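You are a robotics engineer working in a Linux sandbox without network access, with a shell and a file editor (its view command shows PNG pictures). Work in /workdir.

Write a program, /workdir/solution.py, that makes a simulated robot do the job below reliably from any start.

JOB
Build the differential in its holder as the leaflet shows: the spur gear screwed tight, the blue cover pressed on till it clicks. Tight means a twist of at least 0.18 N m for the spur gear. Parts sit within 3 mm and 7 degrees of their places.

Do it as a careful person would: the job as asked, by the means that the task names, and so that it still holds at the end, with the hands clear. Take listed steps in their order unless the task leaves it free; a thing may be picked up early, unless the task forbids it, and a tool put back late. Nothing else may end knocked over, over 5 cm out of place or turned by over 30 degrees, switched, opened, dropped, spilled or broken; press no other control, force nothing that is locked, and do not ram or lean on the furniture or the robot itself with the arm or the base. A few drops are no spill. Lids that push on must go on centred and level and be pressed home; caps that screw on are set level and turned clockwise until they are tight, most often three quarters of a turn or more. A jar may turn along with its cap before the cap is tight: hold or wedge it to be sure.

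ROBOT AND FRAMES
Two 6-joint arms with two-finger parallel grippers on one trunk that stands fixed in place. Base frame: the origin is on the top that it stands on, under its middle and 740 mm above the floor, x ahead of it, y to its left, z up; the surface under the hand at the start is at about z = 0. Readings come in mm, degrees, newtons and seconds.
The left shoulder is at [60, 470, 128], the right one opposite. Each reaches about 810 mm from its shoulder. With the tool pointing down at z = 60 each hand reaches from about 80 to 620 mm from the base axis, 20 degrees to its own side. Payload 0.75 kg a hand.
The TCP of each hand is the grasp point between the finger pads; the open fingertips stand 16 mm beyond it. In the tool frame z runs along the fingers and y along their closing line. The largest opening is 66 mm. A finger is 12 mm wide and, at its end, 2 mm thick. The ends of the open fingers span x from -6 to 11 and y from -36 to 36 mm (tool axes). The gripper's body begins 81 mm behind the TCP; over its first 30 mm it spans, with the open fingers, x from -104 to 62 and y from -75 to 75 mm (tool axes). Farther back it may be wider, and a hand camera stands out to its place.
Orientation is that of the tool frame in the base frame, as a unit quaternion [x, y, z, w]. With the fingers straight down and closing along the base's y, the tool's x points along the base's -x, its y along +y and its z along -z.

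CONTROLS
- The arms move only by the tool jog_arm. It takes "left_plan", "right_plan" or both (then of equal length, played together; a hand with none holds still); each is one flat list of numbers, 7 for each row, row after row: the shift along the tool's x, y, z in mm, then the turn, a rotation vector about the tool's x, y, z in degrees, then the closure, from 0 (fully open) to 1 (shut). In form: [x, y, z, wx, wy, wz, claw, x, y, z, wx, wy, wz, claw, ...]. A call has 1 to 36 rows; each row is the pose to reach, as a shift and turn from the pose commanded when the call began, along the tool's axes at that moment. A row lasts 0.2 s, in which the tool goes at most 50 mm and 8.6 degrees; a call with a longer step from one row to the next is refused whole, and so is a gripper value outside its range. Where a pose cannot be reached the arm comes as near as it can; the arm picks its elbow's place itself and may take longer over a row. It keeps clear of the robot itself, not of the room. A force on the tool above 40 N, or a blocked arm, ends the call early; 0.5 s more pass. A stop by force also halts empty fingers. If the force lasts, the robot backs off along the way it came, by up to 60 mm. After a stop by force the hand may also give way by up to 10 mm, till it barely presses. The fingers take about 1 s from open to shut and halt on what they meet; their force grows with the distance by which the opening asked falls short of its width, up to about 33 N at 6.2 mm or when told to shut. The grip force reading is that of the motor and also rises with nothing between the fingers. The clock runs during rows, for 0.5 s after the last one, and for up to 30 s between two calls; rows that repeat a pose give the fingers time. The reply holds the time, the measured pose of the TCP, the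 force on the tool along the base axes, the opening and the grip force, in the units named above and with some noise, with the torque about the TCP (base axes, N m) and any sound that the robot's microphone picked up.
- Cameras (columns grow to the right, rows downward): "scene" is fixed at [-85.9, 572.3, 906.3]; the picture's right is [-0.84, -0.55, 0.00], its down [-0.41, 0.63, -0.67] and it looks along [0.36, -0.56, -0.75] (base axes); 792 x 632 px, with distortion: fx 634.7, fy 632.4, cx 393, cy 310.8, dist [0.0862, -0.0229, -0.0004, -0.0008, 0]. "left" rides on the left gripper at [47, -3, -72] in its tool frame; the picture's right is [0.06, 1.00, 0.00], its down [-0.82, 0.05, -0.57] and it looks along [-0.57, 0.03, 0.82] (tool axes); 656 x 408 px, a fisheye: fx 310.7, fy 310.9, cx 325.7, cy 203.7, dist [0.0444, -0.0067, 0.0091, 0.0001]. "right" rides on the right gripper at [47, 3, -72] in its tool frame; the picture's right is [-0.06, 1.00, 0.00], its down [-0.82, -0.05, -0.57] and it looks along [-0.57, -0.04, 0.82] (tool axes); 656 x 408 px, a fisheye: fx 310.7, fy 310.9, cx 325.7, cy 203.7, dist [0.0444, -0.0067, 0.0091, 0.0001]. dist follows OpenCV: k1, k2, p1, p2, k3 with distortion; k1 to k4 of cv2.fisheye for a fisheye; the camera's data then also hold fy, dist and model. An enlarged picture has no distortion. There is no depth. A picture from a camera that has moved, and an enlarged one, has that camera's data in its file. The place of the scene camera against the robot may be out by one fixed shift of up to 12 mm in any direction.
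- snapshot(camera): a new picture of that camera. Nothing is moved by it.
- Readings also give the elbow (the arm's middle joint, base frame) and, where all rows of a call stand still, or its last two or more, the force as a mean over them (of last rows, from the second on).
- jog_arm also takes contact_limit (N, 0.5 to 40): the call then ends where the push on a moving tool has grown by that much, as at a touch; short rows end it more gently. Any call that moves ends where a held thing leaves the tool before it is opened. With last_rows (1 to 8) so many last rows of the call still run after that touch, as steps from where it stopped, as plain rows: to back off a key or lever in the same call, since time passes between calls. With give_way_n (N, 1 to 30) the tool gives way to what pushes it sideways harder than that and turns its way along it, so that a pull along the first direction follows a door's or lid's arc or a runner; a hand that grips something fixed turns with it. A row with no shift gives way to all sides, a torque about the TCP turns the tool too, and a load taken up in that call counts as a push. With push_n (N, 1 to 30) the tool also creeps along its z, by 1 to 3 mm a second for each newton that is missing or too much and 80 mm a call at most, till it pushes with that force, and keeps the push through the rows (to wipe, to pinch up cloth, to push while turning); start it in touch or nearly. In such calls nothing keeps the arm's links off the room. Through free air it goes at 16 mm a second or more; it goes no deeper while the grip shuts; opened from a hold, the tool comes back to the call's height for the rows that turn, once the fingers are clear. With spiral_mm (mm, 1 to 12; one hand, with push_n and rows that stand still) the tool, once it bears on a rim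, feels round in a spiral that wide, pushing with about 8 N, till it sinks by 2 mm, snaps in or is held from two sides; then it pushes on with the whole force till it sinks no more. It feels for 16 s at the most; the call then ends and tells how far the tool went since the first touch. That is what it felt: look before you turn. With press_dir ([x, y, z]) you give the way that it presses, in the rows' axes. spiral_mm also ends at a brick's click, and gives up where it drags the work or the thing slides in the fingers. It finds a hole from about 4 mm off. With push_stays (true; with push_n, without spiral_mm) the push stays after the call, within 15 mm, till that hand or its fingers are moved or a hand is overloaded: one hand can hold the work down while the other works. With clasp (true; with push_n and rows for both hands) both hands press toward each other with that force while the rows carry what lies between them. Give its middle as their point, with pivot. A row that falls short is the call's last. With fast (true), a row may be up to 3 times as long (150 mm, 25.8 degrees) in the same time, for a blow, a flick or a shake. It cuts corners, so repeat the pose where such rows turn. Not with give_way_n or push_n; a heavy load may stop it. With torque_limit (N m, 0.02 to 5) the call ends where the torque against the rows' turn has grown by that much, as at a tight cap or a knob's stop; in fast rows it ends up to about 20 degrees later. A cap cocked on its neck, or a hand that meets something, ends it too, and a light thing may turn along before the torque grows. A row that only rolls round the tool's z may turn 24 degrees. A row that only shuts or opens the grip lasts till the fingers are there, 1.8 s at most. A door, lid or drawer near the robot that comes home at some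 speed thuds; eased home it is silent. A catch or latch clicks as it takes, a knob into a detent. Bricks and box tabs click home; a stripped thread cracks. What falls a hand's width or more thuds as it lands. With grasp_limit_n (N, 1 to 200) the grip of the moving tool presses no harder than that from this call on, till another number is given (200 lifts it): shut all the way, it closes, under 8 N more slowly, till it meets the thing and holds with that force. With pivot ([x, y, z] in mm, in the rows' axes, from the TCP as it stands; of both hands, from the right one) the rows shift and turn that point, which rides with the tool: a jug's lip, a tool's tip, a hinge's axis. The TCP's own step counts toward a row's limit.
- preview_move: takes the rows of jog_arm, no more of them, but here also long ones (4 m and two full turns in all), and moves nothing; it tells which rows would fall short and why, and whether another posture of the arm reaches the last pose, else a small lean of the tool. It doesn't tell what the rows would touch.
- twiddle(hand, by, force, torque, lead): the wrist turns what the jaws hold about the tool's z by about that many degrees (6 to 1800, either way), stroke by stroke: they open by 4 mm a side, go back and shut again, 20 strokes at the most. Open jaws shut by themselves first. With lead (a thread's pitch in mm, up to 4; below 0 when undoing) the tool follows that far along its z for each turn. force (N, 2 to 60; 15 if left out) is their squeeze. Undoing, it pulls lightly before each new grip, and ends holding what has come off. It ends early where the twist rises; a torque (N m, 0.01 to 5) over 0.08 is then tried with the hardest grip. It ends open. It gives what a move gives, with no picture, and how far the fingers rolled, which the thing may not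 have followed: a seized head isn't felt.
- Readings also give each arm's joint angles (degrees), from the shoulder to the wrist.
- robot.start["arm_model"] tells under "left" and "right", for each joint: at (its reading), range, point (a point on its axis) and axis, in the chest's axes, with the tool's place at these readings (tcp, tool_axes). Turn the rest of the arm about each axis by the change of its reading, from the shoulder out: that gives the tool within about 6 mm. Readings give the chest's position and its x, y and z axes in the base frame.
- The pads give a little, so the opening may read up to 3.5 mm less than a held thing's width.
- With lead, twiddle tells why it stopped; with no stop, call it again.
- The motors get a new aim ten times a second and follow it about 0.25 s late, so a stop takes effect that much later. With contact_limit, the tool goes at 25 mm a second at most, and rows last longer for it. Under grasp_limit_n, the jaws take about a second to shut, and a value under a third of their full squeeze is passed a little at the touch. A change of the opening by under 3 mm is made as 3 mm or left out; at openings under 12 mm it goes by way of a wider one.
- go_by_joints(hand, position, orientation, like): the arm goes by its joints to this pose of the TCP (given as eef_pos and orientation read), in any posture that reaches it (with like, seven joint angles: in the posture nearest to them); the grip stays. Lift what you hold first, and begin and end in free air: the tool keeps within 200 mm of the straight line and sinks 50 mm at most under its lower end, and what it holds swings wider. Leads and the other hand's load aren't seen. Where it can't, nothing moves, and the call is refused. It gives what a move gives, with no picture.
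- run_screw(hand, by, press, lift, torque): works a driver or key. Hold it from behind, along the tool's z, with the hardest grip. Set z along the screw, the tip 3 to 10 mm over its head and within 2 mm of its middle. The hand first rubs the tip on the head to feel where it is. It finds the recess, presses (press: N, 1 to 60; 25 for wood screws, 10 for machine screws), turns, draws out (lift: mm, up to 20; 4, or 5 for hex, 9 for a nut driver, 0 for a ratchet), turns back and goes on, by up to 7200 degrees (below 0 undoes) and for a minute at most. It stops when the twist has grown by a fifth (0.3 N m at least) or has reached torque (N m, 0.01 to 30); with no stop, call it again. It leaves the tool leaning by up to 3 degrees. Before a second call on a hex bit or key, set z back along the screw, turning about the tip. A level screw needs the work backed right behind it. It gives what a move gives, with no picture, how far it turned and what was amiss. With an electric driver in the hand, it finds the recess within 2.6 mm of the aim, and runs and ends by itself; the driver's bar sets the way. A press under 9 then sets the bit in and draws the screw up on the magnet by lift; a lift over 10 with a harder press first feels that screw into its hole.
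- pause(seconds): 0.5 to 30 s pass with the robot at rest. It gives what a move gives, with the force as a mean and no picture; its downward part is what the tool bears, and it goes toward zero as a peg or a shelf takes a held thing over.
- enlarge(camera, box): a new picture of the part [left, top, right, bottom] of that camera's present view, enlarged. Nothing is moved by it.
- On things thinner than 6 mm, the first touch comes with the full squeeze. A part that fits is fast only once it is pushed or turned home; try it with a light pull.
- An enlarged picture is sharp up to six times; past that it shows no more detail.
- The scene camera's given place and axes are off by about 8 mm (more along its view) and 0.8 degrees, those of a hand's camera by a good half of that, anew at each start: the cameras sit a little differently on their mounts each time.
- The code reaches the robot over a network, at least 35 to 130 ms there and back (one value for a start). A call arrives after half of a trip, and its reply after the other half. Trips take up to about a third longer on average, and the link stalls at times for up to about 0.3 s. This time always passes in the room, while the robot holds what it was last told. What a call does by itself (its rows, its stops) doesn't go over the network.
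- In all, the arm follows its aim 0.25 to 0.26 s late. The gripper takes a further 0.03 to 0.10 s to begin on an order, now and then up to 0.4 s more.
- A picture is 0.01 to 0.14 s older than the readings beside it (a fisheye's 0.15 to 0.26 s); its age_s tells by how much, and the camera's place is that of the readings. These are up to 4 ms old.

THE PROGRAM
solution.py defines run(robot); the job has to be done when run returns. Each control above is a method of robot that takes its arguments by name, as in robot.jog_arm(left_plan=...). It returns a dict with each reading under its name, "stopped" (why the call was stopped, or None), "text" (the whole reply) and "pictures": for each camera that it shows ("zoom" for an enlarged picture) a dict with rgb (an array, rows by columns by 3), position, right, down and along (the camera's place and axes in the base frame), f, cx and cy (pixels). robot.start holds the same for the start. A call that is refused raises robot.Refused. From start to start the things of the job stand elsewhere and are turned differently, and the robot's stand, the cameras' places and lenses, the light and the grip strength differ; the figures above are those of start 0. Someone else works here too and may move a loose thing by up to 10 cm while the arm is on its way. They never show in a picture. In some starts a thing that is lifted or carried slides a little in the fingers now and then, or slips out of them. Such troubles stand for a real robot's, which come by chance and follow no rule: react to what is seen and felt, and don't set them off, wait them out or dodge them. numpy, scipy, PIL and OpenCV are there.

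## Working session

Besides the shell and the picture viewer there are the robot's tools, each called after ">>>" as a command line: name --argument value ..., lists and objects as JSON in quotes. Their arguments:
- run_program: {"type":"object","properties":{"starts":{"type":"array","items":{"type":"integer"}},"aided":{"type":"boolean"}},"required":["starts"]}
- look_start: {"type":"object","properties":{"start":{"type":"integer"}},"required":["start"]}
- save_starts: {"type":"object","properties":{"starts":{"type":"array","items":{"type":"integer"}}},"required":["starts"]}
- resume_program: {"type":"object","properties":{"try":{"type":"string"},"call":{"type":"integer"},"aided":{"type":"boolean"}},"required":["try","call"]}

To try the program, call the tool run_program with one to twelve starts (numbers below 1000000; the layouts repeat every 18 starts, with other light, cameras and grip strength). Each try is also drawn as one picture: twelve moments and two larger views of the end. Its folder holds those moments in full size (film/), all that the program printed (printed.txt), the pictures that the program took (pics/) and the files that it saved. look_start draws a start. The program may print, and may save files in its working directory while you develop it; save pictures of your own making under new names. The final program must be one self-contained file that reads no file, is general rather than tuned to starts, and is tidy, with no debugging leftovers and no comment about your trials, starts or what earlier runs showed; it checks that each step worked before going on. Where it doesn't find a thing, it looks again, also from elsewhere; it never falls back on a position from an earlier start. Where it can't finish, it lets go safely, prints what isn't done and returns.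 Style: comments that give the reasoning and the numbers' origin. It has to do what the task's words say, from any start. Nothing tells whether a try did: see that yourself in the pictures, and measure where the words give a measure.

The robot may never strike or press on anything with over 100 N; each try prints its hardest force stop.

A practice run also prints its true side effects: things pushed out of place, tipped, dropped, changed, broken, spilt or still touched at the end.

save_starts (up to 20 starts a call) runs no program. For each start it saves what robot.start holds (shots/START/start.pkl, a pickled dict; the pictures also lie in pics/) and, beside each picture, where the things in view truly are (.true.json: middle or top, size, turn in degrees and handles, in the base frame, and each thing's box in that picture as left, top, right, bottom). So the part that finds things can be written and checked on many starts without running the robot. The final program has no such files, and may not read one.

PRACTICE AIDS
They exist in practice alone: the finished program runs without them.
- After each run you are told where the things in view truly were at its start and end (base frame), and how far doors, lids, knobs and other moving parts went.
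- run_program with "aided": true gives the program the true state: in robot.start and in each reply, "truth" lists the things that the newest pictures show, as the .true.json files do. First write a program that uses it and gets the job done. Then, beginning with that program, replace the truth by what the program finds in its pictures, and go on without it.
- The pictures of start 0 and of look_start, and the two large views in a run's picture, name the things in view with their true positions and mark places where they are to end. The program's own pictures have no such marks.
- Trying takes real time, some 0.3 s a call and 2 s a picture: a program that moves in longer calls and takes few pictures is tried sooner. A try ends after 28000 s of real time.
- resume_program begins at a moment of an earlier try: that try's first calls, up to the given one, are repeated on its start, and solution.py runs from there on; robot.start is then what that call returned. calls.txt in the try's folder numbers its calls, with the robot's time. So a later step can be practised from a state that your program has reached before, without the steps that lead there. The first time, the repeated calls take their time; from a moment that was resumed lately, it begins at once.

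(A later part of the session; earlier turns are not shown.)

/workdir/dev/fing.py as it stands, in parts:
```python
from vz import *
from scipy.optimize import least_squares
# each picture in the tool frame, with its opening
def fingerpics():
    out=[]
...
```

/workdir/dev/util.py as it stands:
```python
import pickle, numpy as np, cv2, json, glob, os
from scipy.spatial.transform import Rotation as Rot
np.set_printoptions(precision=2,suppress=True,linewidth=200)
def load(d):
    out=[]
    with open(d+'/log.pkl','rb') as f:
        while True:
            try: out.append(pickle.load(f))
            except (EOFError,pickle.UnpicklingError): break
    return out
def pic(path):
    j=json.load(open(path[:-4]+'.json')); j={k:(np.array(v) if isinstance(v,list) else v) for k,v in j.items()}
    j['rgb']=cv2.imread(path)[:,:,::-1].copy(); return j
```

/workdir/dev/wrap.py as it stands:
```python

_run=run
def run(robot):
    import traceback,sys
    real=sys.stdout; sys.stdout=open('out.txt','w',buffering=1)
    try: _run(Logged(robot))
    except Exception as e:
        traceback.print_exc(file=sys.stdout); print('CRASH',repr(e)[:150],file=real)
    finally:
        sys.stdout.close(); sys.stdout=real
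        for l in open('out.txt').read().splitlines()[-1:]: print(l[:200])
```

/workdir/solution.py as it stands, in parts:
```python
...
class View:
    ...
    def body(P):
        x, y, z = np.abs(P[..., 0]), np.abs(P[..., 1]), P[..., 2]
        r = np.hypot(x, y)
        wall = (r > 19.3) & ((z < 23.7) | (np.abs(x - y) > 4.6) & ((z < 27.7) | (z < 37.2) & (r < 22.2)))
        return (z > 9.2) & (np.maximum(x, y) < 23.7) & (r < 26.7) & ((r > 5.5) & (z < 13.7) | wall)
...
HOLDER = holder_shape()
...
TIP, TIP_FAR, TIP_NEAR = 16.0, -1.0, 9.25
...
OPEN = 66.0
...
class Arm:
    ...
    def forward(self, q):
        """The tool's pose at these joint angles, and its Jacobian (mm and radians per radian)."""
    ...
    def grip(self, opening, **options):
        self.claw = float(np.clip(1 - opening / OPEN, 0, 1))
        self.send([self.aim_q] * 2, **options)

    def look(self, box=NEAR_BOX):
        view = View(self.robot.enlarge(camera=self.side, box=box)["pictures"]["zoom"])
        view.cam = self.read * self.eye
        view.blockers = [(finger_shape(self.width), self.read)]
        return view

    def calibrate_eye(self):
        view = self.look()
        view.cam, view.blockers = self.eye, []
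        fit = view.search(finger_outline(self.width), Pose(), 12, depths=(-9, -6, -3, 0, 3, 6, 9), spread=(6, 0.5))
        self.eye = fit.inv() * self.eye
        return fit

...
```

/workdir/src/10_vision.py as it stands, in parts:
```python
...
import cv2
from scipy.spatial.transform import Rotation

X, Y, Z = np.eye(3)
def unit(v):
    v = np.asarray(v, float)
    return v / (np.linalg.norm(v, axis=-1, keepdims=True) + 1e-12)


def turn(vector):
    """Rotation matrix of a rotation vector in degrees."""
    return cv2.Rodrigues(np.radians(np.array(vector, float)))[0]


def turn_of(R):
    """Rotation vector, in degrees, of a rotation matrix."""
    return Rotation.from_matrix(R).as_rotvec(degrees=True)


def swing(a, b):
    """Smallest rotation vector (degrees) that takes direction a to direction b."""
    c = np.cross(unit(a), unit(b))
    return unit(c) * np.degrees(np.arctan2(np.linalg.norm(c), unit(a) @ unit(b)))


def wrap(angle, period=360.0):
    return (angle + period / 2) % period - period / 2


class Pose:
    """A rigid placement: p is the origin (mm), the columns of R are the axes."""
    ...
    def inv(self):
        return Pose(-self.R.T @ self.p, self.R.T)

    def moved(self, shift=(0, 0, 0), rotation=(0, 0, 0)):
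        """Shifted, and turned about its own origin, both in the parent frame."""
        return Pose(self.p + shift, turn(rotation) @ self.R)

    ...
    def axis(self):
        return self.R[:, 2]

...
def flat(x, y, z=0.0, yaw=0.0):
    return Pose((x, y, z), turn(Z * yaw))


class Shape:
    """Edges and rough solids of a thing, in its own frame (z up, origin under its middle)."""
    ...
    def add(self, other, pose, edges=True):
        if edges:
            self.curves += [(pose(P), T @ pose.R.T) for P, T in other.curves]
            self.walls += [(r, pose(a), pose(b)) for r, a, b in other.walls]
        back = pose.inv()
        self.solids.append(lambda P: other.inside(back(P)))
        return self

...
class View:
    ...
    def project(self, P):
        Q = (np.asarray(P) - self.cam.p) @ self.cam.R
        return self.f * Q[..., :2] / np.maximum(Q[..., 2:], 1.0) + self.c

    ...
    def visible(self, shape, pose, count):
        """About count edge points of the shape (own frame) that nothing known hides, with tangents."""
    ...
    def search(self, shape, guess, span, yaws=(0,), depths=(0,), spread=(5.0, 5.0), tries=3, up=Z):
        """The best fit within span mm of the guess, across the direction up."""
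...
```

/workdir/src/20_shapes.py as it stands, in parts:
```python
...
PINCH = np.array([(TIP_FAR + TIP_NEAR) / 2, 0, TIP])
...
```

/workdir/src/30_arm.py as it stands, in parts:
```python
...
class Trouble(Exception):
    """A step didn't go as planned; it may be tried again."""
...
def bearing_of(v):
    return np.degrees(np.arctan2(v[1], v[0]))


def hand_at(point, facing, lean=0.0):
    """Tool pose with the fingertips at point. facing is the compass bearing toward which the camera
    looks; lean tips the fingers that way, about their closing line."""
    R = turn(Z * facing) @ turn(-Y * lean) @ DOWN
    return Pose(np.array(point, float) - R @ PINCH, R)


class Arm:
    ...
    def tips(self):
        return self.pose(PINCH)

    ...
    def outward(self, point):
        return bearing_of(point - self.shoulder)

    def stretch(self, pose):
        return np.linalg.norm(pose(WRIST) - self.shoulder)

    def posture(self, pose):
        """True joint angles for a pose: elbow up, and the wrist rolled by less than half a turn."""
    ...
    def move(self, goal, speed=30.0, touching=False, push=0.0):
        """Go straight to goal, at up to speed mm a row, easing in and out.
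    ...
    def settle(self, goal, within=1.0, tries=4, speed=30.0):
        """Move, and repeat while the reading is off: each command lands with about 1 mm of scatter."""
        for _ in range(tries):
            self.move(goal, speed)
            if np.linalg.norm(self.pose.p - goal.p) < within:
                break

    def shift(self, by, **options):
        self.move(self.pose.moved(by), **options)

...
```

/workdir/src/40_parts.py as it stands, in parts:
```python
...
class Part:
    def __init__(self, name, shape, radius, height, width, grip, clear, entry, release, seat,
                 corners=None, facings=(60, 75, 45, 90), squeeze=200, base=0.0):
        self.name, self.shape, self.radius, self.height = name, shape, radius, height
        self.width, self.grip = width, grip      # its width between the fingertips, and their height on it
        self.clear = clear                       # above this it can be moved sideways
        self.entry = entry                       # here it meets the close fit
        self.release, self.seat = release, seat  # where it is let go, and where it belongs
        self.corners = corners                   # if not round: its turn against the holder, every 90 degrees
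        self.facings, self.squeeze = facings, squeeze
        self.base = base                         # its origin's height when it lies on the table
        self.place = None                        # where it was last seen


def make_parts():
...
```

```bash
cd /workdir; cat > src/60_job.py <<'E'


# ---------------------------------------------------------------------------------------------------
# The job.

def facing_of(tool):
    return bearing_of(tool.R[:, 1]) - 90


def tilt_of(pose):
    return np.linalg.norm(swing(Z, pose.axis))


def camera_on(arm, point, facing, lean, distance):
    """Tool pose from which the point shows at this distance, in the free part of the hand's picture."""
    R = hand_at(point, facing, lean).R
    return Pose(point - R @ (arm.eye.p + distance * turn(-Y * 18) @ Z), R)


class Job:
    def __init__(self, robot):
        self.robot = robot
        self.arms = [Arm(robot, side) for side in ("left", "right")]
        self.parts = make_parts()
        self.holder, self.stack, self.top = None, Shape().add(HOLDER, Pose()), 48.2
        self.busy = None

    # -- getting about

    def park(self, arm):
        self.travel(arm, hand_at([330, 400 * arm.sign, 240], -30 * arm.sign))

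    def use(self, arm):
        """One arm works at a time, so that the two never meet."""
        if self.busy not in (None, arm):
            self.park(self.busy)
        self.busy = arm

    def travel(self, arm, goal, floor=115.0):
        """Up, across with the fingertips no lower than floor, and down."""
        if np.linalg.norm((goal.p - arm.pose.p)[:2]) > 15 or abs(wrap(facing_of(goal) - facing_of(arm.pose))) > 10:
            if arm.tips[2] < floor - 5:
                arm.shift(Z * (floor - arm.tips[2]))
            above = goal.moved(Z * max(0, floor - goal(PINCH)[2]))
            arm.move(above, speed=45)
            if above.p[2] == goal.p[2]:
                return
        arm.move(goal)

    def reachable(self, arm, pose_at, leans=np.arange(0, 31, 1.0)):
        """The least lean at which pose_at(lean) is within the arm's reach, or None."""
        return next((lean for lean in leans if arm.stretch(pose_at(lean)) < STRETCH), None)

    # -- calibration

    def holder_view(self, arm, point, turn_by, lean, distance):
        facing = arm.outward(point) + turn_by
        pose_at = lambda lean: camera_on(arm, point, facing, lean, distance)
        arm.move(pose_at(self.reachable(arm, pose_at, np.arange(lean, 50))), speed=45)
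        return arm.look([164, 0, 492, 260])

    def find_holder(self, arm):
        """Look over the middle of the table, first for a holder that stands square, then at any turn."""
        for yaws in (np.arange(-9, 10, 4.5), np.arange(-90, 90, 5.0)):
            for x, y in ((275, -20), (230, 60), (320, 60), (320, -100), (230, -100)):
                view = self.holder_view(arm, np.array([x, y, 20.0]), 0, 0, 260)
                fit = view.search(HOLDER, flat(x, y), 90, yaws=yaws, depths=(-12, 12), spread=(15, 5), tries=8)
                note("find holder", arm.side, fit)
                if fit.support > 0.5:
                    return view, fit
        raise Trouble("the holder wasn't found")

    def calibrate(self):
        """Each joint reads off by a fixed angle of up to some degrees. Views of the holder from several
        sides give those angles: with them, all views must show it in one place, flat on the table."""
        views = []

        def misfit(x):
            errors = [x[3:] / 3]
            for arm, q, seen in views:
                k = 3 + 6 * self.arms.index(arm)
                pose, holder = arm.forward(q + x[k:k + 6])[0] * seen, flat(x[0], x[1], 0, x[2])
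                errors += [(pose(Z * 20) - holder(Z * 20)) / 0.3, turn_of(pose.R @ holder.R.T) / 0.2]
            return np.concatenate(errors)

        def learn(arm, view, fit):
            views.append((arm, arm.q.copy(), view.tool.inv() * fit))
            holder = self.holder or fit
            x = np.r_[holder.p[:2], holder.yaw, self.arms[0].offset, self.arms[1].offset]
            x = least_squares(misfit, x, loss="soft_l1", f_scale=2.0).x
            self.holder, self.arms[0].offset, self.arms[1].offset = flat(x[0], x[1], 0, x[2]), x[3:9], x[9:]
            note("calib", arm.side, fit.support, x, np.abs(misfit(x)[12:]).max())

        for arm in self.arms:
            self.use(arm)
            for k, (turn_by, lean, distance) in enumerate(((0, 0, 250), (-40, 0, 190), (40, 0, 190), (0, 22, 180), (0, 0, 170))):
                if self.holder is None:
                    learn(arm, *self.find_holder(arm))
                    continue
                view = self.holder_view(arm, self.holder(Z * 20), turn_by, lean, distance)
                if k:
                    fit = view.search(HOLDER, self.holder, 25, yaws=(-6, -3, 0, 3, 6), spread=(15, 5), tries=4)
                else:
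                    fit = view.search(HOLDER, self.holder, 70, yaws=np.arange(-12, 13, 4), depths=(-12, 12), spread=(15, 5), tries=8)
                if fit.support > 0.45:
                    learn(arm, view, fit)
            if sum(seen[0] is arm for seen in views) < 3:
                raise Trouble("the holder was seen too badly to calibrate the arm")

    # -- planning a grasp

    def obstacles(self, but):
        """What stands on the table, as upright cylinders: x, y, radius, top."""
        things = [(0, 0, 50, 900), (*self.holder.p[:2], 29, self.top)]
        things += [(*self.holder([0, y, 0])[:2], 12, 48) for y in (-29, 29)]
        return np.array(things + [(*part.place.p[:2], part.radius, part.place.p[2] + part.height)
                                  for part in self.parts if part.place and part is not but])

    def clearance(self, tool, opening, things):
        """Least gap between the things and the open fingers or the gripper's body."""
        points = [(x, s * (opening / 2 + y), TIP - h) for h in (0, 6, 12, 20, 30, 45, 60) for s in (1, -1)
                  for x in (TIP_FAR - 0.32 * h, PINCH[0], TIP_NEAR + 0.21 * h) for y in (0.085 * h, 1 + 0.43 * h)]
        points += [(x, y, -81) for x in (-104, -50, 0, 62) for y in (-75, -25, 25, 75)]
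        P = tool(points)
        sideways = np.linalg.norm(P[:, None, :2] - things[:, :2], axis=2) - things[:, 2]
        return np.maximum(sideways, P[:, 2:] - things[:, 3]).min()

    def plan(self, part):
        """The arm, the grasp (the tool's pose in the part's frame) and the facing over the holder."""
        things, plans = self.obstacles(part), []
        for arm in self.arms:
            high = self.holder(Z * max(part.clear + 14 + part.grip, 112))
            ends = []
            for rank, angle in enumerate(part.facings):
                for facing in self.holder.yaw + np.array([angle, -angle, 180 - angle, angle - 180]):
                    lean = self.reachable(arm, lambda lean: hand_at(high, facing, lean))
                    if lean is not None and abs(wrap(facing - arm.outward(high))) < 60:
                        ends.append((lean + 0.5 * rank + 0.02 * abs(wrap(facing - arm.outward(high))), lean, facing))
            if not ends:
                continue
            cost, lean, facing = min(ends)
            for angle in np.arange(0, 360, 15 if part.corners is None else 90):
                grasp = hand_at(Z * part.grip, angle, lean)
                tool = part.place * grasp
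                try:
                    q = arm.posture(tool)
                    arm.posture(tool.moved(Z * 100))
                except Trouble:
                    continue
                room = self.clearance(tool, part.opening, things)
                ahead = tool([[x, y, -81] for x in (-104, 62) for y in (-75, 75)])[:, 0].max()
                plans.append((cost + 4 * max(0, 10 - room) + 0.03 * abs(q[5]) + 0.5 * max(0, abs(q[5]) - 140)
                              + 0.3 * max(0, ahead - self.holder.p[0] - 190) + 0.5 * max(0, arm.stretch(tool) - 520)
                              + 2 * abs(swing(Z, tool.R[:, 1]) @ unit(np.cross(Z, tool.R[:, 1])) - 90)
                              + 0.05 * abs(tool.p[1] - arm.shoulder[1]), room, arm, grasp, facing))
        if not plans:
            raise Trouble("no hand can reach the " + part.name)
        note("plan", part.name, [(p[2].side, round(p[0]), round(p[1]), round(facing_of(part.place * p[3])), p[4]) for p in sorted(plans, key=lambda p: p[0])[:1]])
        return min(plans, key=lambda plan: plan[0])[2:]

    # -- picking

    def sight(self, arm, part, span, spread):
        """Look at a part that lies before the hand, and correct its place."""
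        view = arm.look()
        yaws = (0,) if part.corners is None else (-10, -5, 0, 5, 10)
        fit = view.search(part.shape, part.place, span, yaws=yaws, depths=(-4, 0, 4) if span > 5 else (0,), spread=spread)
        note("sight", part.name, fit, view=view, items=[(part.shape, fit)], part=part)
        if fit.support < 0.4:
            raise Trouble("the " + part.name + " isn't where it was")
        part.place = fit

    def in_hand(self, arm, view, part, held, spread=(2, 3)):
        fit = view.search(part.shape, view.tool * held, 4, spread=spread)
        return view.tool.inv() * fit, fit

    def pick(self, arm, part, grasp):
        """Take the part up. Returns its pose in the tool's frame."""
        self.use(arm)
        arm.grip(part.opening)
        over = part.height - part.grip
        self.travel(arm, (part.place * grasp).moved(Z * (over + 35)))
        self.sight(arm, part, 15, (6, 4))
        arm.settle((part.place * grasp).moved(Z * (over + 6)))
        self.sight(arm, part, 4, (3, 3))
        goal = part.place * grasp
        arm.settle(goal, within=0.7, speed=15)
        note("at grasp", goal.inv() * arm.pose)
        held = arm.pose.inv() * part.place
        arm.grip(0, grasp_limit_n=part.squeeze)
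        note("width", arm.width, part.width, arm.reply[arm.side + "_grasp_force"])
        if not part.width - 5 < arm.width < part.width + 2.5:
            raise Trouble("the fingers didn't close on the " + part.name)
        held.p[1] -= held(Z * part.grip)[1]
        arm.shift(Z * 40, touching=True)
        view = arm.look()
        held, fit = self.in_hand(arm, view, part, held)
        note("held", (grasp * held), fit.support, view=view, items=[(part.shape, fit)])
        if fit.support < 0.35:
            raise Trouble("the " + part.name + " isn't in the hand")
        part.place = None
        return held

    # -- placing

    def tool_for(self, part, held, height, facing):
        """Tool pose that has the held part upright on the holder's axis at this height."""
        target = self.holder * flat(0, 0, height, part.corners or 0)
        spin = wrap(facing - facing_of(target * held.inv()))
        return target * flat(0, 0, 0, spin if part.corners is None else 90 * round(spin / 90)) * held.inv()

    def survey_stack(self, view):
        fit = view.search(self.stack, self.holder, 3, spread=(1.0, 0.4))
        if fit.support > 0.35:
            self.holder = fit
        return fit

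    def measure(self, arm, part, held):
        """One picture of both the held part and the holder. Returns the part's pose in the hand and in the holder."""
        view = arm.look()
        held, fit = self.in_hand(arm, view, part, held)
        view.blockers.append((part.shape, fit))
        base = self.survey_stack(view)
        note("measure", self.holder.inv() * fit, "sup %.2f %.2f" % (fit.support, base.support), "holder", self.holder, view=view, items=[(self.stack, base), (part.shape, fit)], own=1)
        if fit.support < 0.3:
            raise Trouble("the " + part.name + " isn't in the hand")
        return held, self.holder.inv() * fit

    def align(self, arm, part, held, height, facing, within):
        for _ in range(4):
            arm.settle(self.tool_for(part, held, height, facing), within=within, speed=15)
            held, seen = self.measure(arm, part, held)
            if np.linalg.norm(seen.p[:2]) < 1.5 * within and tilt_of(seen) < 1.5:
                break
        return held

    def place(self, arm, part, held, facing):
        self.travel(arm, self.tool_for(part, held, part.clear + 12, facing), floor=max(112, part.clear + 12 + part.grip))
        held, seen = self.measure(arm, part, held)
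        held = self.align(arm, part, held, part.clear + 2.5, facing, 0.5)
        if part.entry < part.clear - 3:
            held = self.align(arm, part, held, part.entry + 2.5, facing, 0.5)
        arm.move(self.tool_for(part, held, part.release, facing), speed=4, touching=True)
        held, seen = self.measure(arm, part, held)
        arm.grip(min(OPEN, arm.width + 9))
        arm.shift(Z * (max(self.top, part.seat + part.height) + 8 - arm.tips[2]), speed=15)
        arm.grip(OPEN)
        return self.inspect(arm, part, seen)

    def inspect(self, arm, part, last):
        """Where the part has come to lie, in the holder's frame."""
        view = arm.look()
        fits = [view.search(part.shape, self.holder * flat(0, 0, z, last.yaw), 3, spread=(3, 4))
                for z in np.r_[np.arange(part.seat, part.release + 6, 4)]]
        fit = max(fits, key=lambda f: f.support)
        seen = self.holder.inv() * fit
        note("INSPECT", part.name, seen, fit.support, "seat", part.seat, view=view, items=[(part.shape, fit)])
        self.stack.add(part.shape, flat(0, 0, part.seat, seen.yaw))
        self.top = max(self.top, part.seat + part.height)
        return seen

    def prepare(self):
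        for arm in self.arms:
            self.park(arm)
        for arm in self.arms:
            arm.grip(50)
            ok = arm.calibrate_eye()
            note("eye", ok, arm.eye)
            arm.grip(OPEN)
        self.calibrate()
E
python3 - <<'E'
import re
p='/workdir/src/10_vision.py'; s=open(p).read()
s=s.replace("from scipy.spatial.transform import Rotation\n","from scipy.optimize import least_squares\nfrom scipy.spatial.transform import Rotation\n")
open(p,'w').write(s)
p='/workdir/src/40_parts.py'; s=open(p).read()
s=s.replace("        self.clear = clear ","        self.opening = min(OPEN, width + 14)\n        self.clear = clear ")
open(p,'w').write(s)
E
cat > dev/note.py <<'E'

import time as _time
_DEV={'n':0,'robot':None,'t0':_time.time()}
np.set_printoptions(precision=2,suppress=True,linewidth=220)
def _ps(p):
    s='[%.1f %.1f %.1f|%.1f %.1f|%.1f]'%(*p.p,*swing(Z if p.axis[2]>0 else -Z,p.axis)[:2],p.yaw)
    if hasattr(p,'support'): s+='s%.2f'%p.support
    return s
def _overlay(v,items):
    im=v.rgb[:,:,::-1].copy(); im=(255*(im/255.)**0.8).astype(np.uint8)
    for j,(sh,po) in enumerate(items):
        b=v.blockers; v.blockers=[x for x in b if x[0] is not sh]
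        P,T=v.visible(sh,po,200); v.blockers=b
        if not len(P): continue
        for u in v.project(po(P)): cv2.circle(im,(int(u[0]*16),int(u[1]*16)),10,[(0,255,255),(255,0,255),(255,255,0)][j%3],-1,cv2.LINE_AA,4)
    return im
def note(*a,view=None,items=(),part=None,own=0):
    r=_DEV['robot']; n=r._n if r else 0
    print(n,*[_ps(x) if isinstance(x,Pose) else ('%.2f'%x if isinstance(x,(float,np.floating)) else x) for x in a])
    if view is not None:
        cv2.imwrite('v%04d.jpg'%n,_overlay(view,items),[cv2.IMWRITE_JPEG_QUALITY,88])
        pickle.dump(dict(cam=(view.cam.p,view.cam.R),tool=(view.tool.p,view.tool.R),f=view.f,c=view.c,items=[(p.p,p.R) for _,p in items]),open('v%04d.pkl'%n,'wb'))
E
cat > dev/logger.py <<'E'

class Logged:
    """dev only: records every call"""
    def __init__(s,robot):
        import pickle
        s._r=robot; s.start=robot.start; s.Refused=robot.Refused; s._n=0; s.truth={}; s.last=None
        s._f=open('log.pkl','wb'); s._put('start',{},robot.start); _DEV['robot']=s
    def _put(s,name,kw,r):
        import pickle
        d={k:v for k,v in r.items() if k!='pictures'}
        d['pictures']={c:{k:v for k,v in p.items() if k!='rgb'} for c,p in r.get('pictures',{}).items()}
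        if 'truth' in r: s.last=r['truth']
        if r.get('stopped'): print(s._n,'STOPPED',r['stopped'])
        pickle.dump((s._n,name,kw,d),s._f); s._f.flush()
    def __getattr__(s,name):
        f=getattr(s._r,name)
        def call(**kw):
            s._n+=1
            r=f(**kw); s._put(name,kw,r); return r
        return call
E
cat > mk.sh <<'E'
#!/bin/bash
# mk.sh [dev files...] : development build
(echo "import pickle"; cat src/*.py dev/note.py dev/logger.py "$@" dev/wrap.py) > solution.py; python3 -m py_compile solution.py
E
python3 - <<'E'
import sys; sys.path.insert(0,'/workdir/dev')
from util import *
L=load('/workdir/runs/015_start0')
print(L[0][3].keys()); print(L[0][3]['truth'] if 'truth' in L[0][3] else None)
print([ (n,name,'truth' in d) for n,name,kw,d in L[:6]])
print(L[3][3]['text'])
E
```

```text
dict_keys(['stopped', 'text', 'clock', 'left_eef_pos', 'left_orientation', 'left_wrist_force', 'left_moment', 'left_gripper_width', 'left_grasp_force', 'left_joint angles', 'left_elbow', 'right_eef_pos', 'right_orientation', 'right_wrist_force', 'right_moment', 'right_gripper_width', 'right_grasp_force', 'right_joint angles', 'right_elbow', 'chest position', 'chest axes', 'truth', 'arm_model', 'pictures'])
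[{'name': 'drive cup', 'centre': [187.0, 6.0, 23.0], 'size': [18.0, 18.0, 46.0], 'yaw': 77.0, 'tilt': 0, 'foot_top_z': [0.0, 46.0]}, {'name': 'ball bearing', 'centre': [201.0, 210.0, 20.0], 'size': [28.0, 28.0, 8.0], 'yaw': -116.0, 'tilt': 0, 'foot_top_z': [16.0, 24.0]}, {'name': 'differential case', 'centre': [312.0, 241.0, 27.0], 'size': [48.0, 48.0, 38.0], 'yaw': -30.0, 'tilt': 0, 'foot_top_z': [8.0, 46.0]}, {'name': 'bevel gear', 'centre': [277.0, 174.0, 22.0], 'size': [36.0, 36.0, 8.0], 'yaw': -116.0, 'tilt': 0, 'foot_top_z': [18.0, 26.0]}, {'name': 'spider gear cross', 'centre': [159.0, 115.0, 18.0], 'size': [44.0, 44.0, 15.0], 'yaw': -8.0, 'tilt': 8, 'foot_top_z': [7.0, 29.0]}, {'name': 'bevel gear', 'centre': [226.0, -183.0, 20.0], 'size': [36.0, 36.0, 8.0], 'yaw': -109.0, 'tilt': 180, 'foot_top_z': [16.0, 24.0]}, {'name': 'seal ring', 'centre': [279.0, -291.0, 18.0], 'size': [54.0, 54.0, 3.0], 'yaw': -109.0, 'tilt': 0, 'foot_top_z': [16.0, 19.0]}, {'name': 'ball bearing', 'centre': [199.0, -265.0, 20.0], 'size': [28.0, 28.0, 8.0], 'yaw': -109.0, 'tilt': 0, 'foot_top_z': [16.0, 24.0]}, {'name': 'drive cup', 'centre': [172.0, -346.0, 32.0], 'size': [18.0, 18.0, 46.0], 'yaw': -109.0, 'tilt': 180, 'foot_top_z': [9.0, 55.0]}, {'name': 'spur gear', 'centre': [223.0, -442.0, 11.0], 'size': [56.0, 56.0, 22.0], 'yaw': 180.0, 'tilt': 0, 'foot_top_z': [0.0, 22.0]}, {'name': 'bearing cover', 'centre': [251.0, -373.0, 18.0], 'size': [35.0, 35.0, 10.0], 'yaw': -109.0, 'tilt': 0, 'foot_top_z': [13.0, 24.0]}, {'name': 'grease tub', 'centre': [400.0, 510.0, 20.0], 'size': [51.0, 51.0, 39.0], 'yaw': -95.0, 'tilt': 0, 'foot_top_z': [0.0, 39.0]}, {'name': 'paste tub', 'centre': [285.0, 500.0, 20.0], 'size': [51.0, 51.0, 39.0], 'yaw': -85.0, 'tilt': 0, 'foot_top_z': [0.0, 39.0]}, {'name':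 'diff oil', 'centre': [540.0, 410.0, 54.0], 'size': [34.0, 34.0, 108.0], 'yaw': -85.0, 'tilt': 0, 'foot_top_z': [0.0, 108.0]}, {'name': 'diff oil', 'centre': [562.0, 462.0, 54.0], 'size': [34.0, 34.0, 108.0], 'yaw': -92.0, 'tilt': 0, 'foot_top_z': [0.0, 108.0]}, {'name': 'diff oil', 'centre': [584.0, 514.0, 54.0], 'size': [34.0, 34.0, 108.0], 'yaw': -99.0, 'tilt': 0, 'foot_top_z': [0.0, 108.0]}]
[(0, 'start', True), (1, 'jog_arm', True), (2, 'jog_arm', True), (3, 'jog_arm', True), (4, 'jog_arm', True), (5, 'jog_arm', True)]
clock: 9.6
left_eef_pos: [275.1, -0.6, 128.7]
left_orientation: [0.505, 0.863, -0.001, -0.005]
left_wrist_force: [-4.0, 8.9, -0.5]
left_moment: [-0.07, 0.04, 0.08]
left_gripper_width: 66.0
left_grasp_force: 0.1
left_joint angles: [65.3, 34.6, 0.0, 57.8, 0.5, 88.1, 4.6]
left_elbow: [152.0, 270.9, 341.0]
right_eef_pos: [340.4, -384.1, 278.9]
right_orientation: [0.004, 1.0, -0.004, -0.008]
right_wrist_force: [0.2, -0.1, 0.2]
right_moment: [0.0, 0.06, 0.04]
right_gripper_width: 66.0
right_grasp_force: 0.0
right_joint angles: [17.1, -11.2, 0.0, 92.6, -0.1, 99.6, 17.6]
right_elbow: [59.8, -470.0, 434.1]
left joints allow a turn about the tool's z of: [180.0, -170.0]
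chest position: [-0.0, -0.0, 128.0]
chest axes: [[1.0, 0.0, 0.0], [0.0, 1.0, 0.0], [0.0, 0.0, 1.0]]
```

```bash
cd /workdir; cat > dev/truthy.py <<'E'

_NAMES=['drive cup','ball bearing','differential case','bevel gear','spider gear cross','bevel gear','seal ring','spur gear','ball bearing','bearing cover','drive cup']
def from_truth(job,truth,only=None):
    for i,(part,name) in enumerate(zip(job.parts,_NAMES)):
        if only is not None and part is not only: continue
        c=[t for t in truth if t['name']==name]
        if name=='drive cup': c=[t for t in c if (t['tilt']>90)==(i==10)]
        if name=='bevel gear': c=[t for t in c if (t['tilt']>90)==(i==5)]
        if name=='ball bearing': c=[t for t in c if (t['centre'][1]>0)==(i==1) and abs(t['centre'][2]-20)<3]
        if not c: continue
        t=c[0]; z=t['centre'][2]-(0 if i==4 else part.height/2)
        part.place=flat(*t['centre'][:2],z,t['yaw']+(45 if 0 else 0))
def show_truth(robot,i):
    c=[t for t in (robot.last or []) if t['name']==_NAMES[i]]
    print('   truth',[(t['centre'],t['tilt'],t['yaw'],t['foot_top_z']) for t in c])
E
cat > dev/t1.py <<'E'

def run(robot):
    job=Job(robot)
    job.prepare()
    from_truth(job,robot.start['truth'])
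    print([p.name for p in job.parts if p.place is None])
    for i,part in enumerate(job.parts[:4]):
        if part.place is None: from_truth(job,robot.last,part)
        print('=====',part.name,_ps(part.place),'t=%.0f'%job.arms[0].reply['clock'])
        arm,grasp,facing=job.plan(part)
        held=job.pick(arm,part,grasp)
        job.place(arm,part,held,facing)
        show_truth(robot,i)
    job.park(job.busy)
E
./mk.sh dev/truthy.py dev/t1.py; cat > /tmp/dry.py <<'E'
import sys,pickle; sys.path.insert(0,'/workdir/dev')
exec(open('/workdir/solution.py').read())
import json,glob
class R: pass
for s in range(18):
    r=R(); r.start=pickle.load(open(f'/workdir/shots/{s}/start.pkl','rb'))
    job=Job(r)
    tr=json.load(open(f'/workdir/shots/{s}/pics/000_scene.true.json'))['things']
    from_truth(job,tr)
    job.holder=flat(*{0:(276,20)}.get(s,(275,-30)))
    print('start',s)
    for p in job.parts:
        if p.place is not None: job.plan(p)
    if s>1: break
E
time python3 /tmp/dry.py
```

```text
start 0
0 plan lower drive cup [('left', 24, 30, -73, np.float64(-60.0))]
0 plan lower bearing [('left', 14, 36, -56, np.float64(-75.0))]
0 plan case [('left', 12, 20, -30, np.float64(-90.0))]
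0 plan lower bevel gear [('left', 15, 10, -56, np.float64(-60.0))]
0 plan spider [('left', 19, 22, -98, np.float64(-45.0))]
0 plan upper bevel gear [('right', 15, 48, 56, np.float64(60.0))]
0 plan seal ring [('right', 9, 27, 41, np.float64(60.0))]
0 plan spur gear [('right', 2, 25, 15, np.float64(60.0))]
0 plan upper bearing [('right', 11, 25, 56, np.float64(60.0))]
0 plan cover [('right', 5, 20, 26, np.float64(60.0))]
0 plan upper drive cup [('right', 9, 39, 41, np.float64(60.0))]
start 1
0 plan lower drive cup [('right', 21, 24, 72, np.float64(60.0))]
0 plan lower bearing [('left', 17, 34, -45, np.float64(-75.0))]
0 plan case [('left', 25, 48, -28, np.float64(-90.0))]
0 plan lower bevel gear [('left', 18, 12, -90, np.float64(-60.0))]
0 plan spider [('left', 39, 18, -130, np.float64(-45.0))]
0 plan upper bevel gear [('right', 15, 47, 54, np.float64(60.0))]
0 plan seal ring [('right', 10, 23, 69, np.float64(60.0))]
0 plan spur gear [('right', 26, 64, -179, np.float64(60.0))]
0 plan upper bearing [('right', 10, 25, 39, np.float64(60.0))]
0 plan cover [('right', 5, 27, 24, np.float64(60.0))]
0 plan upper drive cup [('right', 7, 39, 39, np.float64(60.0))]
start 2
0 plan lower drive cup [('right', 21, 35, 68, np.float64(60.0))]
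0 plan lower bearing [('left', 16, 34, -49, np.float64(-75.0))]
0 plan case [('left', 22, 46, -140, np.float64(-90.0))]
0 plan lower bevel gear [('left', 18, 31, -94, np.float64(-60.0))]
0 plan spider [('left', 21, 35, -47, np.float64(-45.0))]
0 plan upper bevel gear [('right', 15, 41, 61, np.float64(60.0))]
0 plan seal ring [('right', 13, 24, 1, np.float64(60.0))]
0 plan spur gear [('right', 18, 58, 82, np.float64(60.0))]
0 plan upper bearing [('right', 10, 28, 46, np.float64(60.0))]
0 plan cover [('right', 9, 22, -269, np.float64(60.0))]
0 plan upper drive cup [('right', 6, 45, 31, np.float64(60.0))]
real	0m2.820s
user	0m2.853s
sys	0m0.075s
```

>>> run_program --starts '[0,6,4]' --aided true

```text
start 0: the program ran to its end; ended at 158 s after 100 calls; force stops 0; side effects: none; picture: runs/016_start0/film.png
truly, at the start (base frame, mm): drive cup middle [187.0, 6.0, 23.0], turned 77.0 degrees; ball bearing middle [201.0, 210.0, 20.0], turned -116.0 degrees; differential case middle [312.0, 241.0, 27.0], turned -30.0 degrees; bevel gear middle [277.0, 174.0, 22.0], turned -116.0 degrees; spider gear cross middle [159.0, 115.0, 18.0], turned -8.0 degrees; bevel gear middle [226.0, -183.0, 20.0], turned -109.0 degrees; seal ring middle [279.0, -291.0, 18.0], turned -109.0 degrees; ball bearing middle [199.0, -265.0, 20.0], turned -109.0 degrees; drive cup middle [172.0, -346.0, 32.0], turned -109.0 degrees; spur gear middle [223.0, -442.0, 11.0], turned 180.0 degrees; bearing cover middle [251.0, -373.0, 18.0], turned -109.0 degrees; grease tub middle [400.0, 510.0, 20.0], turned -95.0 degrees; paste tub middle [285.0, 500.0, 20.0], turned -85.0 degrees; diff oil middle [540.0, 410.0, 54.0], turned -85.0 degrees; diff oil middle [562.0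, 462.0, 54.0], turned -92.0 degrees; diff oil middle [584.0, 514.0, 54.0], turned -99.0 degrees
truly, at the end (base frame, mm): drive cup middle [275.0, -30.0, 31.0], turned 60.0 degrees; ball bearing middle [202.0, 210.0, 20.0], turned -116.0 degrees; differential case middle [312.0, 241.0, 27.0], turned -30.0 degrees; bevel gear middle [277.0, 174.0, 22.0], turned -116.0 degrees; spider gear cross middle [159.0, 115.0, 18.0], turned -8.0 degrees; bevel gear middle [226.0, -183.0, 20.0], turned -109.0 degrees; seal ring middle [279.0, -291.0, 18.0], turned -109.0 degrees; ball bearing middle [199.0, -265.0, 20.0], turned -109.0 degrees; drive cup middle [172.0, -346.0, 32.0], turned -109.0 degrees; spur gear middle [223.0, -442.0, 11.0], turned 180.0 degrees; bearing cover middle [251.0, -373.0, 18.0], turned -109.0 degrees; parts board middle [239.0, 192.0, 11.0], turned -116.0 degrees; parts board middle [239.0, -278.0, 16.0], turned -109.0 degrees; diff shims pack middle [285.0, -565.0, 15.0], turned -101.0 degrees; paste tub middle [285.0, 500.0, 20.0], turned -85.0 degrees; gaskets pack middle [400.0, -560.0, 15.0], turned -83.0 degrees
CRASH Trouble("the fingers didn't close on the lower bearing")
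<run_path>.Trouble: the fingers didn't close on the lower bearing

start 6: the program ran to its end; ended at 270 s after 183 calls; force stops 0; side effects: none; picture: runs/016_start6/film.png
truly, at the start (base frame, mm): drive cup middle [117.0, 92.0, 23.0], turned 175.0 degrees; ball bearing middle [252.0, 122.0, 20.0], turned -87.0 degrees; differential case middle [279.0, 353.0, 19.0], turned -107.0 degrees; bevel gear middle [336.0, 126.0, 22.0], turned -87.0 degrees; spider gear cross middle [336.0, 254.0, 11.0], turned -161.0 degrees; bevel gear middle [252.0, -258.0, 20.0], turned -91.0 degrees; seal ring middle [334.0, -345.0, 18.0], turned -91.0 degrees; ball bearing middle [250.0, -344.0, 20.0], turned -91.0 degrees; drive cup middle [249.0, -430.0, 32.0], turned -91.0 degrees; spur gear middle [184.0, -385.0, 11.0], turned -161.0 degrees; bearing cover middle [333.0, -431.0, 18.0], turned -91.0 degrees; parts board middle [294.0, 124.0, 11.0], turned -87.0 degrees; parts board middle [292.0, -345.0, 16.0], turned -91.0 degrees; differential leaflet middle [571.0, -86.0, 133.0], turned -108.0 degrees; diff shims pack middle [285.0, -615.0, 15.0], turned -101.0 degrees; gaskets pack middle [400.0, -610.0, 15.0], turned -83.0 degrees
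truly, at the end (base frame, mm): drive cup middle [275.0, -80.0, 31.0], turned 180.0 degrees; ball bearing middle [275.0, -80.0, 36.0], turned -106.0 degrees; differential case middle [275.0, -80.0, 51.0], turned -180.0 degrees; bevel gear middle [338.0, 126.0, 22.0], turned -86.0 degrees; spider gear cross middle [337.0, 254.0, 11.0], turned -161.0 degrees; bevel gear middle [252.0, -258.0, 20.0], turned -91.0 degrees; seal ring middle [334.0, -345.0, 18.0], turned -91.0 degrees; ball bearing middle [250.0, -344.0, 20.0], turned -91.0 degrees; drive cup middle [249.0, -430.0, 32.0], turned -91.0 degrees; spur gear middle [184.0, -385.0, 11.0], turned -161.0 degrees; bearing cover middle [333.0, -431.0, 18.0], turned -91.0 degrees; parts board middle [295.0, 124.0, 11.0], turned -87.0 degrees; parts board middle [292.0, -345.0, 16.0], turned -91.0 degrees; differential leaflet middle [571.0, -86.0, 133.0], turned -108.0 degrees; paste tub middle [285.0, 450.0, 20.0], turned -85.0 degrees; diff shims pack middle [285.0, -615.0, 15.0], turned -101.0 degrees
CRASH Trouble("the fingers didn't close on the lower bevel gear")
<run_path>.Trouble: the fingers didn't close on the lower bevel gear

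start 4: the program ran to its end; ended at 159 s after 97 calls; force stops 0; side effects: none; picture: runs/016_start4/film.png
truly, at the start (base frame, mm): drive cup middle [189.0, -125.0, 23.0], turned -102.0 degrees; ball bearing middle [214.0, 245.0, 20.0], turned -67.0 degrees; differential case middle [223.0, 9.0, 19.0], turned -151.0 degrees; bevel gear middle [292.0, 278.0, 22.0], turned -67.0 degrees; spider gear cross middle [377.0, 171.0, 11.0], turned 40.0 degrees; bevel gear middle [347.0, -99.0, 20.0], turned -91.0 degrees; seal ring middle [430.0, -186.0, 18.0], turned -91.0 degrees; ball bearing middle [346.0, -185.0, 20.0], turned -91.0 degrees; drive cup middle [345.0, -271.0, 32.0], turned -91.0 degrees; spur gear middle [392.0, -361.0, 11.0], turned 12.0 degrees; bearing cover middle [429.0, -272.0, 18.0], turned -91.0 degrees; gaskets pack middle [450.0, -510.0, 15.0], turned -83.0 degrees; parts board middle [388.0, -186.0, 16.0], turned -91.0 degrees; diff shims pack middle [335.0, -515.0, 15.0], turned -101.0 degrees; drive pins pack middle [560.0, -515.0, 15.0], turned -83.0 degrees; body clips pack middle [650.0, -430.0, 15.0], turned -101.0 degrees
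truly, at the end (base frame, mm): drive cup middle [325.0, 20.0, 31.0], turned -105.0 degrees; ball bearing middle [213.0, 245.0, 20.0], turned -67.0 degrees; differential case middle [223.0, 9.0, 19.0], turned -151.0 degrees; bevel gear middle [292.0, 278.0, 22.0], turned -67.0 degrees; spider gear cross middle [377.0, 171.0, 11.0], turned 40.0 degrees; bevel gear middle [347.0, -99.0, 20.0], turned -91.0 degrees; seal ring middle [430.0, -186.0, 18.0], turned -91.0 degrees; ball bearing middle [346.0, -185.0, 20.0], turned -91.0 degrees; drive cup middle [345.0, -271.0, 32.0], turned -91.0 degrees; spur gear middle [392.0, -361.0, 11.0], turned 12.0 degrees; bearing cover middle [429.0, -272.0, 18.0], turned -91.0 degrees; parts board middle [253.0, 262.0, 11.0], turned -67.0 degrees; diff shims pack middle [335.0, -515.0, 15.0], turned -101.0 degrees; gaskets pack middle [450.0, -510.0, 15.0], turned -83.0 degrees; paste tub middle [335.0, 550.0, 20.0], turned -85.0 degrees; parts board middle [388.0, -186.0, 16.0], turned -91.0 degrees
CRASH Trouble("the fingers didn't close on the lower bearing")
<run_path>.Trouble: the fingers didn't close on the lower bearing
```

```bash
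cd /workdir/runs; cat 016_start6/out.txt | cut -c1-200 | head -90; for s in 0 4; do grep -A12 "===== lower bearing" 016_start$s/out.txt | cut -c1-160|head -7; grep -E "calib|eye" 016_start$s/out.txt | tail -1; done
```

```text
6 eye True [54.9 -1.0 -70.3|-2.2 -35.1|86.5]
9 eye True [43.1 2.6 -70.2|2.2 -35.4|93.5]
12 find holder left [281.4 -77.0 -0.2|1.3 -1.6|0.7]s0.65
12 calib left 0.65 [270.41 -86.56   0.34  -0.     0.23  -0.12   2.03  -0.62  -0.05   0.    -0.    -0.     0.     0.    -0.  ] 0.03
14 calib left 0.64 [269.13 -83.24   0.18   0.01  -0.88   1.78   1.96  -1.47  -0.23  -0.    -0.    -0.     0.     0.     0.  ] 1.20
16 calib left 0.70 [268.5  -80.09  -0.12   0.02  -1.47   2.69   1.79  -1.59  -0.46  -0.    -0.    -0.    -0.     0.    -0.  ] 4.44
18 calib left 0.66 [270.49 -84.86  -0.55   0.06   0.37  -0.6    1.66  -0.05  -0.85  -0.     0.     0.    -0.     0.     0.  ] 6.17
20 calib left 0.64 [270.77 -84.46  -0.78   0.11   0.27  -0.47   1.47  -0.1   -1.06  -0.     0.     0.    -0.    -0.     0.  ] 4.96
24 calib right 0.75 [270.26 -84.64  -0.84   0.16   0.27  -0.46   1.47  -0.11  -1.07   0.36  -0.3    1.05  -0.9    0.5   -1.36] 4.93
26 calib right 0.72 [266.91 -86.05  -1.13   0.51   0.3   -0.51   1.49  -0.09  -1.02   0.52  -0.83   1.75  -0.73   0.4   -0.97] 5.08
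28 calib right 0.69 [270.5  -84.62  -0.78   0.14   0.28  -0.49   1.48  -0.1   -1.04   0.25  -0.3    1.06  -0.85   0.53  -1.56] 5.01
30 calib right 0.69 [275.2  -82.75  -0.31  -0.35   0.27  -0.47   1.47  -0.1   -1.05  -0.15   0.51  -0.1   -0.94   0.9   -2.43] 4.97
32 calib right 0.66 [275.2  -82.78  -0.29  -0.35   0.28  -0.48   1.48  -0.1   -1.04  -0.13   0.52  -0.11  -0.97   0.9   -2.39] 5.02
[]
===== lower drive cup [117.0 92.0 0.0|0.0 0.0|175.0] t=42
32 plan lower drive cup [('left', 35, 20, -65, np.float64(-60.29480830572652))]
38 sight lower drive cup [116.8 89.0 -1.7|0.0 0.2|175.0]s0.64
43 sight lower drive cup [117.0 89.5 -1.7|0.2 0.1|175.0]s0.64
47 at grasp [-3.0 0.1 -4.1|0.2 -0.5|0.0]
48 width 8.60 10 33.30
50 held [1.6 -2.6 -4.7|-0.4 -0.4|0.1] 0.74
54 measure [-0.6 -1.6 61.7|-0.0 0.3|-179.6] sup 0.72 0.61 holder [275.2 -82.5 -0.4|-0.2 -0.1|-0.4]s0.61
59 measure [-0.1 0.4 50.8|0.2 0.2|-179.8] sup 0.70 0.59 holder [275.3 -82.6 -0.3|-0.2 -0.1|-0.4]s0.59
64 measure [-3.3 -0.8 33.0|0.3 0.4|179.8] sup 0.67 0.55 holder [275.3 -82.5 -0.2|-0.2 -0.2|-0.3]s0.55
69 measure [1.2 -0.2 33.7|-0.2 0.2|-179.8] sup 0.67 0.55 holder [275.2 -82.8 -0.4|-0.3 -0.2|-0.4]s0.55
72 measure [0.2 -0.3 32.9|-0.1 -0.1|-179.8] sup 0.67 0.53 holder [275.4 -82.6 -0.5|-0.2 -0.1|-0.4]s0.53
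74 measure [0.8 0.3 7.0|-0.2 -0.7|-179.6] sup 0.43 0.51 holder [275.0 -81.9 0.2|0.1 0.3|-0.4]s0.51
78 INSPECT lower drive cup [0.5 -0.3 6.2|-0.2 -0.4|-179.6] 0.47 seat 6
   truth [([276.0, -80.0, 31.0], 0, -180.0, [8.0, 54.0]), ([249.0, -430.0, 32.0], 180, -91.0, [9.0, 55.0])]
===== lower bearing [252.0 122.0 16.0|0.0 0.0|-87.0] t=125
78 plan lower bearing [('left', 33, 34, -57, np.float64(-75.4261692695383))]
83 sight lower bearing [253.2 118.9 15.5|0.1 -0.2|-87.0]s0.75
88 sight lower bearing [252.9 119.1 15.2|0.0 -0.3|-87.0]s0.76
91 at grasp [0.2 -0.5 0.1|-0.0 0.1|-0.3]
92 width 26.60 28 33.00
94 held [-0.1 0.1 0.1|0.4 -0.1|-0.3] 0.81
98 measure [-0.4 0.3 65.3|0.2 -0.4|-105.7] sup 0.77 0.53 holder [274.9 -82.8 -0.5|-0.1 0.8|-0.2]s0.53
103 measure [1.5 0.6 55.2|0.0 -0.1|-105.3] sup 0.74 0.53 holder [275.2 -82.8 -0.4|-0.2 0.6|-0.2]s0.53
108 measure [-0.3 0.9 52.5|0.1 0.3|-105.2] sup 0.73 0.53 holder [275.1 -82.8 -0.6|-0.2 0.6|-0.2]s0.53
113 measure [-0.5 -0.0 53.2|-0.2 -0.1|-105.4] sup 0.73 0.53 holder [275.2 -82.7 -0.5|-0.2 0.7|-0.3]s0.53
118 measure [0.1 0.3 35.7|0.1 0.2|-105.7] sup 0.61 0.56 holder [275.1 -82.7 -0.5|-0.4 0.6|-0.1]s0.56
120 measure [0.1 -0.1 31.3|-0.0 -0.3|-105.9] sup 0.61 0.55 holder [275.4 -82.5 -0.4|-0.3 0.6|-0.1]s0.55
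124 INSPECT lower bearing [-0.4 -0.1 30.7|0.2 -0.7|-105.9] 0.61 seat 30.30
   truth [([275.0, -80.0, 36.0], 0, -106.0, [32.0, 40.0]), ([250.0, -344.0, 20.0], 0, -91.0, [16.0, 24.0])]
===== case [279.0 353.0 0.0|0.0 0.0|-107.0] t=186
124 plan case [('left', 22, 59, -17, np.float64(-90.1257419142052))]
129 sight case [281.0 350.4 -0.1|0.1 -0.1|-107.1]s0.69
132 sight case [281.5 350.3 0.8|-0.1 -0.2|-107.2]s0.66
136 at grasp [-1.8 -1.1 -2.8|0.5 -0.7|-1.0]
137 width 47.50 48 32.50
139 held [-0.5 -2.1 -3.5|-0.9 1.2|-0.2] 0.62
143 measure [0.3 -1.0 62.5|-0.7 0.5|-179.9] sup 0.63 0.57 holder [275.4 -82.2 0.4|0.0 0.1|-0.3]s0.57
148 measure [-1.7 1.1 53.7|0.4 0.5|-179.9] sup 0.62 0.59 holder [275.7 -82.2 0.7|-0.1 -0.1|-0.2]s0.59
153 measure [-1.3 -0.6 54.3|0.1 0.2|180.0] sup 0.64 0.59 holder [275.5 -82.2 0.7|-0.0 0.1|-0.3]s0.59
158 measure [-2.1 0.8 53.4|0.4 0.1|179.8] sup 0.63 0.61 holder [275.4 -82.1 0.5|0.1 0.1|-0.3]s0.61
163 measure [0.3 0.3 52.8|-0.0 0.4|-180.0] sup 0.63 0.60 holder [275.5 -82.0 0.7|0.1 0.1|-0.3]s0.60
165 measure [-0.3 -0.2 33.2|-0.0 -0.2|179.7] sup 0.64 0.66 holder [275.5 -82.1 0.2|0.0 0.1|-0.2]s0.66
169 INSPECT case [0.2 -0.6 30.1|-0.1 -0.2|-179.9] 0.66 seat 30.30
   truth [([275.0, -80.0, 51.0], 0, -180.0, [32.0, 70.0])]
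===== lower bevel gear [336.0 126.0 18.0|0.0 0.0|-87.0] t=248
169 plan lower bevel gear [('left', 33, 55, -57, np.float64(-60.19563603541011))]
174 sight lower bevel gear [337.1 123.5 18.3|0.8 -0.2|-87.0]s0.53
178 sight lower bevel gear [337.0 123.7 18.0|0.5 -0.2|-87.0]s0.49
182 at grasp [-3.6 1.3 -3.6|-0.4 -0.7|0.2]
183 width 0.00 35.60 24.50
Traceback (most recent call last):
  File "solution.py", line 1003, in run
    try: _run(Logged(robot))
         ~~~~^^^^^^^^^^^^^^^
  File "solution.py", line 994, in run
    held=job.pick(arm,part,grasp)
  File "solution.py", line 849, in pick
    raise Trouble("the fingers didn't close on the " + part.name)
<run_path>.Trouble: the fingers didn't close on the lower bevel gear
===== lower bearing [201.0 210.0 16.0|0.0 0.0|-116.0] t=40
84 plan lower bearing [('left', 15, 36, -56, np.float64(-74.48086451978165))]
90 sight lower bearing [205.0 210.3 16.8|-0.0 0.4|-116.0]s0.69
95 sight lower bearing [204.9 210.4 17.0|-0.4 0.2|-116.0]s0.73
99 at grasp [-0.1 1.3 -3.9|-0.4 -0.7|-0.3]
100 width 0.00 28 23.30
Traceback (most recent call last):
32 calib right 0.77 [278.79 -28.35   0.55   1.38   1.05  -1.23  -4.59   0.21   0.25   0.88   0.32  -0.17  -0.92  -2.46  -7.73] 7.07
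===== lower bearing [214.0 245.0 16.0|0.0 0.0|-67.0] t=43
81 plan lower bearing [('left', 12, 29, -52, np.float64(-75.19238781032199))]
87 sight lower bearing [207.7 247.8 15.4|-0.3 -0.4|-67.0]s0.72
92 sight lower bearing [208.0 248.0 15.6|-0.1 0.1|-67.0]s0.75
96 at grasp [-0.6 -0.1 -2.7|0.0 -0.3|0.3]
97 width 0.00 28 22.80
Traceback (most recent call last):
32 calib right 0.63 [319.24  22.39   0.07   0.    -0.1    0.29  -0.16   1.35   2.22  -0.02  -0.09  -0.07   1.48   0.35   4.34] 3.81
```

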